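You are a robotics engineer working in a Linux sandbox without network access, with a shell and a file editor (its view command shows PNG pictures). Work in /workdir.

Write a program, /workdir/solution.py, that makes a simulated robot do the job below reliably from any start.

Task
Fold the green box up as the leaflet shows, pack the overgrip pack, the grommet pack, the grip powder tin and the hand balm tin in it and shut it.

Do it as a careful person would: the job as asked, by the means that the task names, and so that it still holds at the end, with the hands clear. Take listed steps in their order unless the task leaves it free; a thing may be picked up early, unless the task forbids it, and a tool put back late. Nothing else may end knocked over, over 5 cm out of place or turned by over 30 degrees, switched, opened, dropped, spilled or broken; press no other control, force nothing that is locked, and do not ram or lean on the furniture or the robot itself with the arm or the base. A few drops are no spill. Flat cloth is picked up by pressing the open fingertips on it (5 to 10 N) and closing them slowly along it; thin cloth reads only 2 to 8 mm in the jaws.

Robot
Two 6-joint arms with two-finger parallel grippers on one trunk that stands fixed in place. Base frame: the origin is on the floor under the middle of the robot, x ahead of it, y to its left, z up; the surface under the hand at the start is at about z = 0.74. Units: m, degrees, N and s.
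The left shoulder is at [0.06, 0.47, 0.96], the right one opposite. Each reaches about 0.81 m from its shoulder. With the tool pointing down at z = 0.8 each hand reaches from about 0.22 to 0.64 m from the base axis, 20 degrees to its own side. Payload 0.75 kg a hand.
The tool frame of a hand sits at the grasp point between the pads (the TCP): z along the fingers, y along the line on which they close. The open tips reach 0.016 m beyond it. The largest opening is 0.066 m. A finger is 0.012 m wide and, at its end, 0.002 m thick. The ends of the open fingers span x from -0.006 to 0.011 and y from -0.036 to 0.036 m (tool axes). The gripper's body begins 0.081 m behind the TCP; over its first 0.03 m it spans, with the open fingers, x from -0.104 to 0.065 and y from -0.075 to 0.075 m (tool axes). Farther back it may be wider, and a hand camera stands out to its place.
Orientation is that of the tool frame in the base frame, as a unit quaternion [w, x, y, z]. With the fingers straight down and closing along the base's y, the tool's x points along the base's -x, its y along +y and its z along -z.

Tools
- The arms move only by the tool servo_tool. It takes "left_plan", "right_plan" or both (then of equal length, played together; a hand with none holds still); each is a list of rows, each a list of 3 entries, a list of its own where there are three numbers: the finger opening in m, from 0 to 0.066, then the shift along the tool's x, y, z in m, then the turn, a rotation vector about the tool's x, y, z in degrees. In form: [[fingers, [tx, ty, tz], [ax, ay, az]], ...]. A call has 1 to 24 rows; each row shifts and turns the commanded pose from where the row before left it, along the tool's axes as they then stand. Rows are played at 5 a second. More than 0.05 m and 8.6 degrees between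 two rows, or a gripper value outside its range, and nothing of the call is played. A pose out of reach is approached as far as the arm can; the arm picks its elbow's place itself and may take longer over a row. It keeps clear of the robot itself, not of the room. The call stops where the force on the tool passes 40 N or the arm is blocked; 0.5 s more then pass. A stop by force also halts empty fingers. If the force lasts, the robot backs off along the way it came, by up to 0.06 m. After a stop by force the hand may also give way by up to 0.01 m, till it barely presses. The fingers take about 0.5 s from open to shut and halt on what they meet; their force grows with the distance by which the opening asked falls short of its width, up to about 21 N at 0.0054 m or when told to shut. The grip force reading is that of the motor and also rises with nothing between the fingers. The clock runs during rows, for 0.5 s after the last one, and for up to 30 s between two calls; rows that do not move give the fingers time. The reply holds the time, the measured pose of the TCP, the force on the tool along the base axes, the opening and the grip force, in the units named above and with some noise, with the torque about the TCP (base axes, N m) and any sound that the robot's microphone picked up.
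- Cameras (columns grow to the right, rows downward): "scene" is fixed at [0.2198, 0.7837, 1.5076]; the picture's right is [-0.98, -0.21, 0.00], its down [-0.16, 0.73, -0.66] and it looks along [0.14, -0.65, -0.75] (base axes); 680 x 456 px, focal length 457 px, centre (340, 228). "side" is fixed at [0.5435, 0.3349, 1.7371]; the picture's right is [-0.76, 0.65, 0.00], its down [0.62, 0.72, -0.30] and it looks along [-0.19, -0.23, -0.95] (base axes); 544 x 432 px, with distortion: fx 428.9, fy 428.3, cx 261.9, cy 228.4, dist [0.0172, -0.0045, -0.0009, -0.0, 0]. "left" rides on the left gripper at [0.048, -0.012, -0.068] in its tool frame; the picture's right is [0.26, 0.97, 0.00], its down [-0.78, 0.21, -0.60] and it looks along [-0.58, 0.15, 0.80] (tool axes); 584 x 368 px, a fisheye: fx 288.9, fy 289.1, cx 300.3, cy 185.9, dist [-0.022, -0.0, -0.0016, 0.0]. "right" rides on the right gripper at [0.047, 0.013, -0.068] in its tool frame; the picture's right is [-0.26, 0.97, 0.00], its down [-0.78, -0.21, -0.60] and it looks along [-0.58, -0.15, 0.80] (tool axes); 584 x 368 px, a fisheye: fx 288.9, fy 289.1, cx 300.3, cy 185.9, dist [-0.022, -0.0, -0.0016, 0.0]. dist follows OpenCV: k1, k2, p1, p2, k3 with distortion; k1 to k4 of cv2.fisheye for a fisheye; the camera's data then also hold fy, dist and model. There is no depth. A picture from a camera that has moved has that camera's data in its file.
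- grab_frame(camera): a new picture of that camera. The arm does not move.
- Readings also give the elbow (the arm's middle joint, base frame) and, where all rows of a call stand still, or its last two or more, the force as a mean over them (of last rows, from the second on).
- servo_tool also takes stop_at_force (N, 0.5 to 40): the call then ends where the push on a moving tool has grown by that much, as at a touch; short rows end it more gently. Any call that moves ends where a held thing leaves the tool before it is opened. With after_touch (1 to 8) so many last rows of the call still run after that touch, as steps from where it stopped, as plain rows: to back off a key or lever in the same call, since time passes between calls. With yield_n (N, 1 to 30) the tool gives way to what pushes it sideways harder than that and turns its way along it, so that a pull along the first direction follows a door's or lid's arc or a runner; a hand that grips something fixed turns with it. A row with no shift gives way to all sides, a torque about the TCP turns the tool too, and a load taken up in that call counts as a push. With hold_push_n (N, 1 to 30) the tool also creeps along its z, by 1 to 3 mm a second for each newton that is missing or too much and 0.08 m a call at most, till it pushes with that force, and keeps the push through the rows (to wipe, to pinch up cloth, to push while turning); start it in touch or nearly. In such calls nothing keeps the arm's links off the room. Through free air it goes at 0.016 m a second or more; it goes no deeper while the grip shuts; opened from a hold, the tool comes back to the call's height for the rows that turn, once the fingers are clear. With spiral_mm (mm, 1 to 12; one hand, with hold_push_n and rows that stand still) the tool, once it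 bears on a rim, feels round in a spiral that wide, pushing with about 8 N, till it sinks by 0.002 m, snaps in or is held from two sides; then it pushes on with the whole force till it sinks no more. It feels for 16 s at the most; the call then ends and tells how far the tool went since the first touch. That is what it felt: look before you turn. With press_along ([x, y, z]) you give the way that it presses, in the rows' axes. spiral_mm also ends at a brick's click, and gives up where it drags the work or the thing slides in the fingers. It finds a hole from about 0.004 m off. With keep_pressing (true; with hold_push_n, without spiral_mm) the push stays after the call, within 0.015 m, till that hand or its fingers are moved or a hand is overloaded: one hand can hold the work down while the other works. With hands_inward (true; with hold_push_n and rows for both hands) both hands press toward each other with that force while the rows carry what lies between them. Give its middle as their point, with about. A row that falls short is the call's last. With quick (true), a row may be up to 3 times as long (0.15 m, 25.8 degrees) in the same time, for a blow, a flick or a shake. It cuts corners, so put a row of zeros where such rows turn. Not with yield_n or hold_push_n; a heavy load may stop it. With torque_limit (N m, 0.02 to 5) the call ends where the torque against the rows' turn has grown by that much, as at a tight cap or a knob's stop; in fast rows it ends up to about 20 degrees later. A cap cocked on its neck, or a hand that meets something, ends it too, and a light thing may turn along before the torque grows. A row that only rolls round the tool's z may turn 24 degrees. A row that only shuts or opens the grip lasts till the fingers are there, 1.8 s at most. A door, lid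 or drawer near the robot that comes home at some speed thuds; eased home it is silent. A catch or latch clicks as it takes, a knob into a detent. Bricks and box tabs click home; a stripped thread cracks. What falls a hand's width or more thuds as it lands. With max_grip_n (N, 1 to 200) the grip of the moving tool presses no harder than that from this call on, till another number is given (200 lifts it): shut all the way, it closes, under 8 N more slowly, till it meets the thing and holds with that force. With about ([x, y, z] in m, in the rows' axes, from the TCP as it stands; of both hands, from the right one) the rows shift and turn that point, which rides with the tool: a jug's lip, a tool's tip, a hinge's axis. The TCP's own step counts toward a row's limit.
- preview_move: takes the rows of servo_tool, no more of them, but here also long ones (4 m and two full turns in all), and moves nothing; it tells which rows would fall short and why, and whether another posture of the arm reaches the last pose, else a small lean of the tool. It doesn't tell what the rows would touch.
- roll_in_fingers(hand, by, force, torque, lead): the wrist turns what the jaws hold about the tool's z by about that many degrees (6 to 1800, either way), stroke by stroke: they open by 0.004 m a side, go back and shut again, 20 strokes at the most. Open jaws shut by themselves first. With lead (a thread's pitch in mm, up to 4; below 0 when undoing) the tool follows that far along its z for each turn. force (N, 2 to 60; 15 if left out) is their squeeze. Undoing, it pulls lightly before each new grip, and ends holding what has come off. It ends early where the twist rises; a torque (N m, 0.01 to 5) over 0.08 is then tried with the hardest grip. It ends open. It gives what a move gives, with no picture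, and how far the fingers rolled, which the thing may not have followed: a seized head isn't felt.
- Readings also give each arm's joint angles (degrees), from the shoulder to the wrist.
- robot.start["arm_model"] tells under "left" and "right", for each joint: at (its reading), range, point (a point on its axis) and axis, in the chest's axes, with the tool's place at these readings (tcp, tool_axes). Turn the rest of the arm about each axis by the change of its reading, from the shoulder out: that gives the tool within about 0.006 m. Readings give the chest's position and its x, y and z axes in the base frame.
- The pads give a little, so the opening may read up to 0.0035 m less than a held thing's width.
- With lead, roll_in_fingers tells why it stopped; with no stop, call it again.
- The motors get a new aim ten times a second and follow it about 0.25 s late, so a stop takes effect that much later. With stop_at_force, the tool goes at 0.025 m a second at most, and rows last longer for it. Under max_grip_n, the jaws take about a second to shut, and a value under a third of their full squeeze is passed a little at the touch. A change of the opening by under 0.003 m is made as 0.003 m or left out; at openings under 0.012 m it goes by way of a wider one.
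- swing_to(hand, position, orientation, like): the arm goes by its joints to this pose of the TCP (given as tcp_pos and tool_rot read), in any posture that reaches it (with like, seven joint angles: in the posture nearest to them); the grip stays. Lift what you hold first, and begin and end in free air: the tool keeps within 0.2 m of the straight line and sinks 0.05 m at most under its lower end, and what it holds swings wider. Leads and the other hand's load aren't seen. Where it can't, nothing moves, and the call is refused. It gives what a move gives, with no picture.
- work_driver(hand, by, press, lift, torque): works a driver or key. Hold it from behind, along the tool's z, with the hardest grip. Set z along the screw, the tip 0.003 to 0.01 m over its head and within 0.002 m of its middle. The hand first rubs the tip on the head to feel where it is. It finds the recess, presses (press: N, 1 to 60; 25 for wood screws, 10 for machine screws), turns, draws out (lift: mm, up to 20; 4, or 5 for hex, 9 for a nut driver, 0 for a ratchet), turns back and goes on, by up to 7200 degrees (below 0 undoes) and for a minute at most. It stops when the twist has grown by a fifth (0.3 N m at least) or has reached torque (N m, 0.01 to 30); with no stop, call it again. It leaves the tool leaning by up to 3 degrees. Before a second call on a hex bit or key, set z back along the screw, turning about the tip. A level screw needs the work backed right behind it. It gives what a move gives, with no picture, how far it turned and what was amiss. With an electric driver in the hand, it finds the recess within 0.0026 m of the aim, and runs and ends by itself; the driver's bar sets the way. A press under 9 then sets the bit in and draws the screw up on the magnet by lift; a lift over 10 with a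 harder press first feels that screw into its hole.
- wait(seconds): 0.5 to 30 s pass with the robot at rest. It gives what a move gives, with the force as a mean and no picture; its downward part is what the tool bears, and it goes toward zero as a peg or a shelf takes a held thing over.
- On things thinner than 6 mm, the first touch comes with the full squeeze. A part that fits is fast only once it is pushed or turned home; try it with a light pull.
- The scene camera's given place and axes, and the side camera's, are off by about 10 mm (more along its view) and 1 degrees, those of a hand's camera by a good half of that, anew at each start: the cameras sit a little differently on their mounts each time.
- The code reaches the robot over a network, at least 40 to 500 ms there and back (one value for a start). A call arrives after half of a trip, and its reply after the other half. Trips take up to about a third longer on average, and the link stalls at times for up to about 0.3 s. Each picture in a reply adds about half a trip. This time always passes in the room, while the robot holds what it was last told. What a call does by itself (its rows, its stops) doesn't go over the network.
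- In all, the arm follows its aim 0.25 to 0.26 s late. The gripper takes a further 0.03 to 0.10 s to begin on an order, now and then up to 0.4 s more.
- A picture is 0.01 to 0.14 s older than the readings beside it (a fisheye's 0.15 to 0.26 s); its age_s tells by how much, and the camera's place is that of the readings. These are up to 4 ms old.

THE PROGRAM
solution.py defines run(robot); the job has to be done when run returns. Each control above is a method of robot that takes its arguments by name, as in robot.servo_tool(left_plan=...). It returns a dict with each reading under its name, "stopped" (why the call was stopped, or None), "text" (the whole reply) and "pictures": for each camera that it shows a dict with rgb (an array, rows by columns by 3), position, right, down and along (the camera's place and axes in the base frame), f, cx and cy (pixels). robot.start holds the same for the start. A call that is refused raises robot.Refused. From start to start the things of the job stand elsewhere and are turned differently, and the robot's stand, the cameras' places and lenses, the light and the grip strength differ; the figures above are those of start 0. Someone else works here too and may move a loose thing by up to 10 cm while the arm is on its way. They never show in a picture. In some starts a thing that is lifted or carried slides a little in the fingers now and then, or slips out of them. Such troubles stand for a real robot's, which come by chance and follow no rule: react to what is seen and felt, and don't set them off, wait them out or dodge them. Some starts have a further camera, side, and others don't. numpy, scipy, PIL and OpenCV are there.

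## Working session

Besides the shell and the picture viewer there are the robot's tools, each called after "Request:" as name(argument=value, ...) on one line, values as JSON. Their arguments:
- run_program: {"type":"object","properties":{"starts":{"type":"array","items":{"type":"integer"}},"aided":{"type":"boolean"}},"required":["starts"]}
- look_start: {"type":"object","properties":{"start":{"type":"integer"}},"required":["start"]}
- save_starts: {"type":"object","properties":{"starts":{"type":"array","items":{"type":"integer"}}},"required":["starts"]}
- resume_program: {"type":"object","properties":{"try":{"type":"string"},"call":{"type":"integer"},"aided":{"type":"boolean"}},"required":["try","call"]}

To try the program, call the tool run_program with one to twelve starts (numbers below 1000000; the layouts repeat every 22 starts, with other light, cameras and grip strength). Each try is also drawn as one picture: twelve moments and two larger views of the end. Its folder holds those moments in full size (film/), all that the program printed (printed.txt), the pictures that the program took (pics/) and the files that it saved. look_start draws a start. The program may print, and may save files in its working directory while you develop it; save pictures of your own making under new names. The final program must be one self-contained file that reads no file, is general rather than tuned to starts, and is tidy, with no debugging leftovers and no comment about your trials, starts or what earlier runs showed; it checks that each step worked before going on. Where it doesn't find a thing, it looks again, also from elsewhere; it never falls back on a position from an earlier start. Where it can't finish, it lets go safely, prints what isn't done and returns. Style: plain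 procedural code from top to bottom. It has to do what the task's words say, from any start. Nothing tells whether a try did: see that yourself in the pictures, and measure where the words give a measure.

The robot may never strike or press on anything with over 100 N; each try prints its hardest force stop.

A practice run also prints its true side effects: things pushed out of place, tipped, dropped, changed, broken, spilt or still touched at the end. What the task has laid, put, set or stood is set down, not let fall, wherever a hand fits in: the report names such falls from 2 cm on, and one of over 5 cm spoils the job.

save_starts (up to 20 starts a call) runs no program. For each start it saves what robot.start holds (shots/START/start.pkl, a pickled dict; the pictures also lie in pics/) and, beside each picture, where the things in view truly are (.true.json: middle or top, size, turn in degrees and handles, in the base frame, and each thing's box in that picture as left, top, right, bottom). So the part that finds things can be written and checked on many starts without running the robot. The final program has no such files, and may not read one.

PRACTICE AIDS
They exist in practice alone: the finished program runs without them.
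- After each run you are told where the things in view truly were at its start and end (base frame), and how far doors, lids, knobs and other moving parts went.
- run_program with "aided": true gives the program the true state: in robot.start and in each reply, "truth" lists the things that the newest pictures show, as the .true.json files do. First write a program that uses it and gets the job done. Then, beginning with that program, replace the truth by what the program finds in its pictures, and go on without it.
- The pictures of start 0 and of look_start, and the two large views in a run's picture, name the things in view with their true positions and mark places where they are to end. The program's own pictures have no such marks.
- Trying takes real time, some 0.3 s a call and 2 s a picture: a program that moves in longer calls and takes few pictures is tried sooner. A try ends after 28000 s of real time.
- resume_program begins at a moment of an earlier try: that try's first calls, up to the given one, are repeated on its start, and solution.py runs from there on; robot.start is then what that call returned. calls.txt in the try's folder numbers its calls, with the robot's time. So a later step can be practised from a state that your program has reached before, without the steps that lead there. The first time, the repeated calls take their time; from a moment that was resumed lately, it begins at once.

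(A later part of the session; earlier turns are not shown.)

View /workdir/v/m.png

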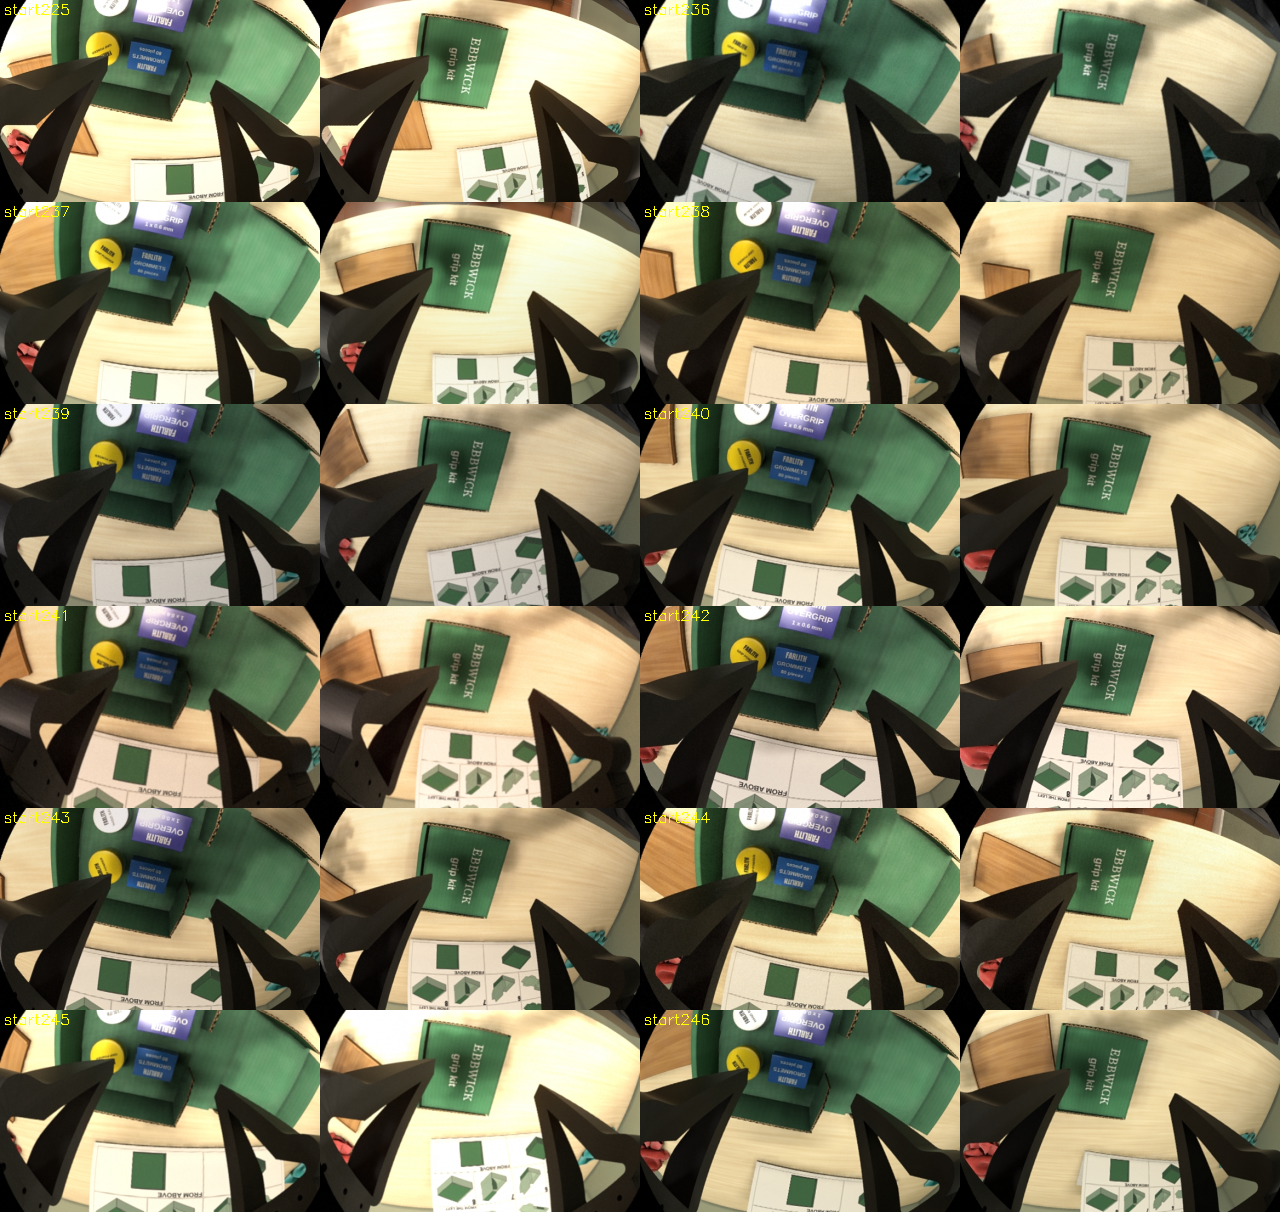

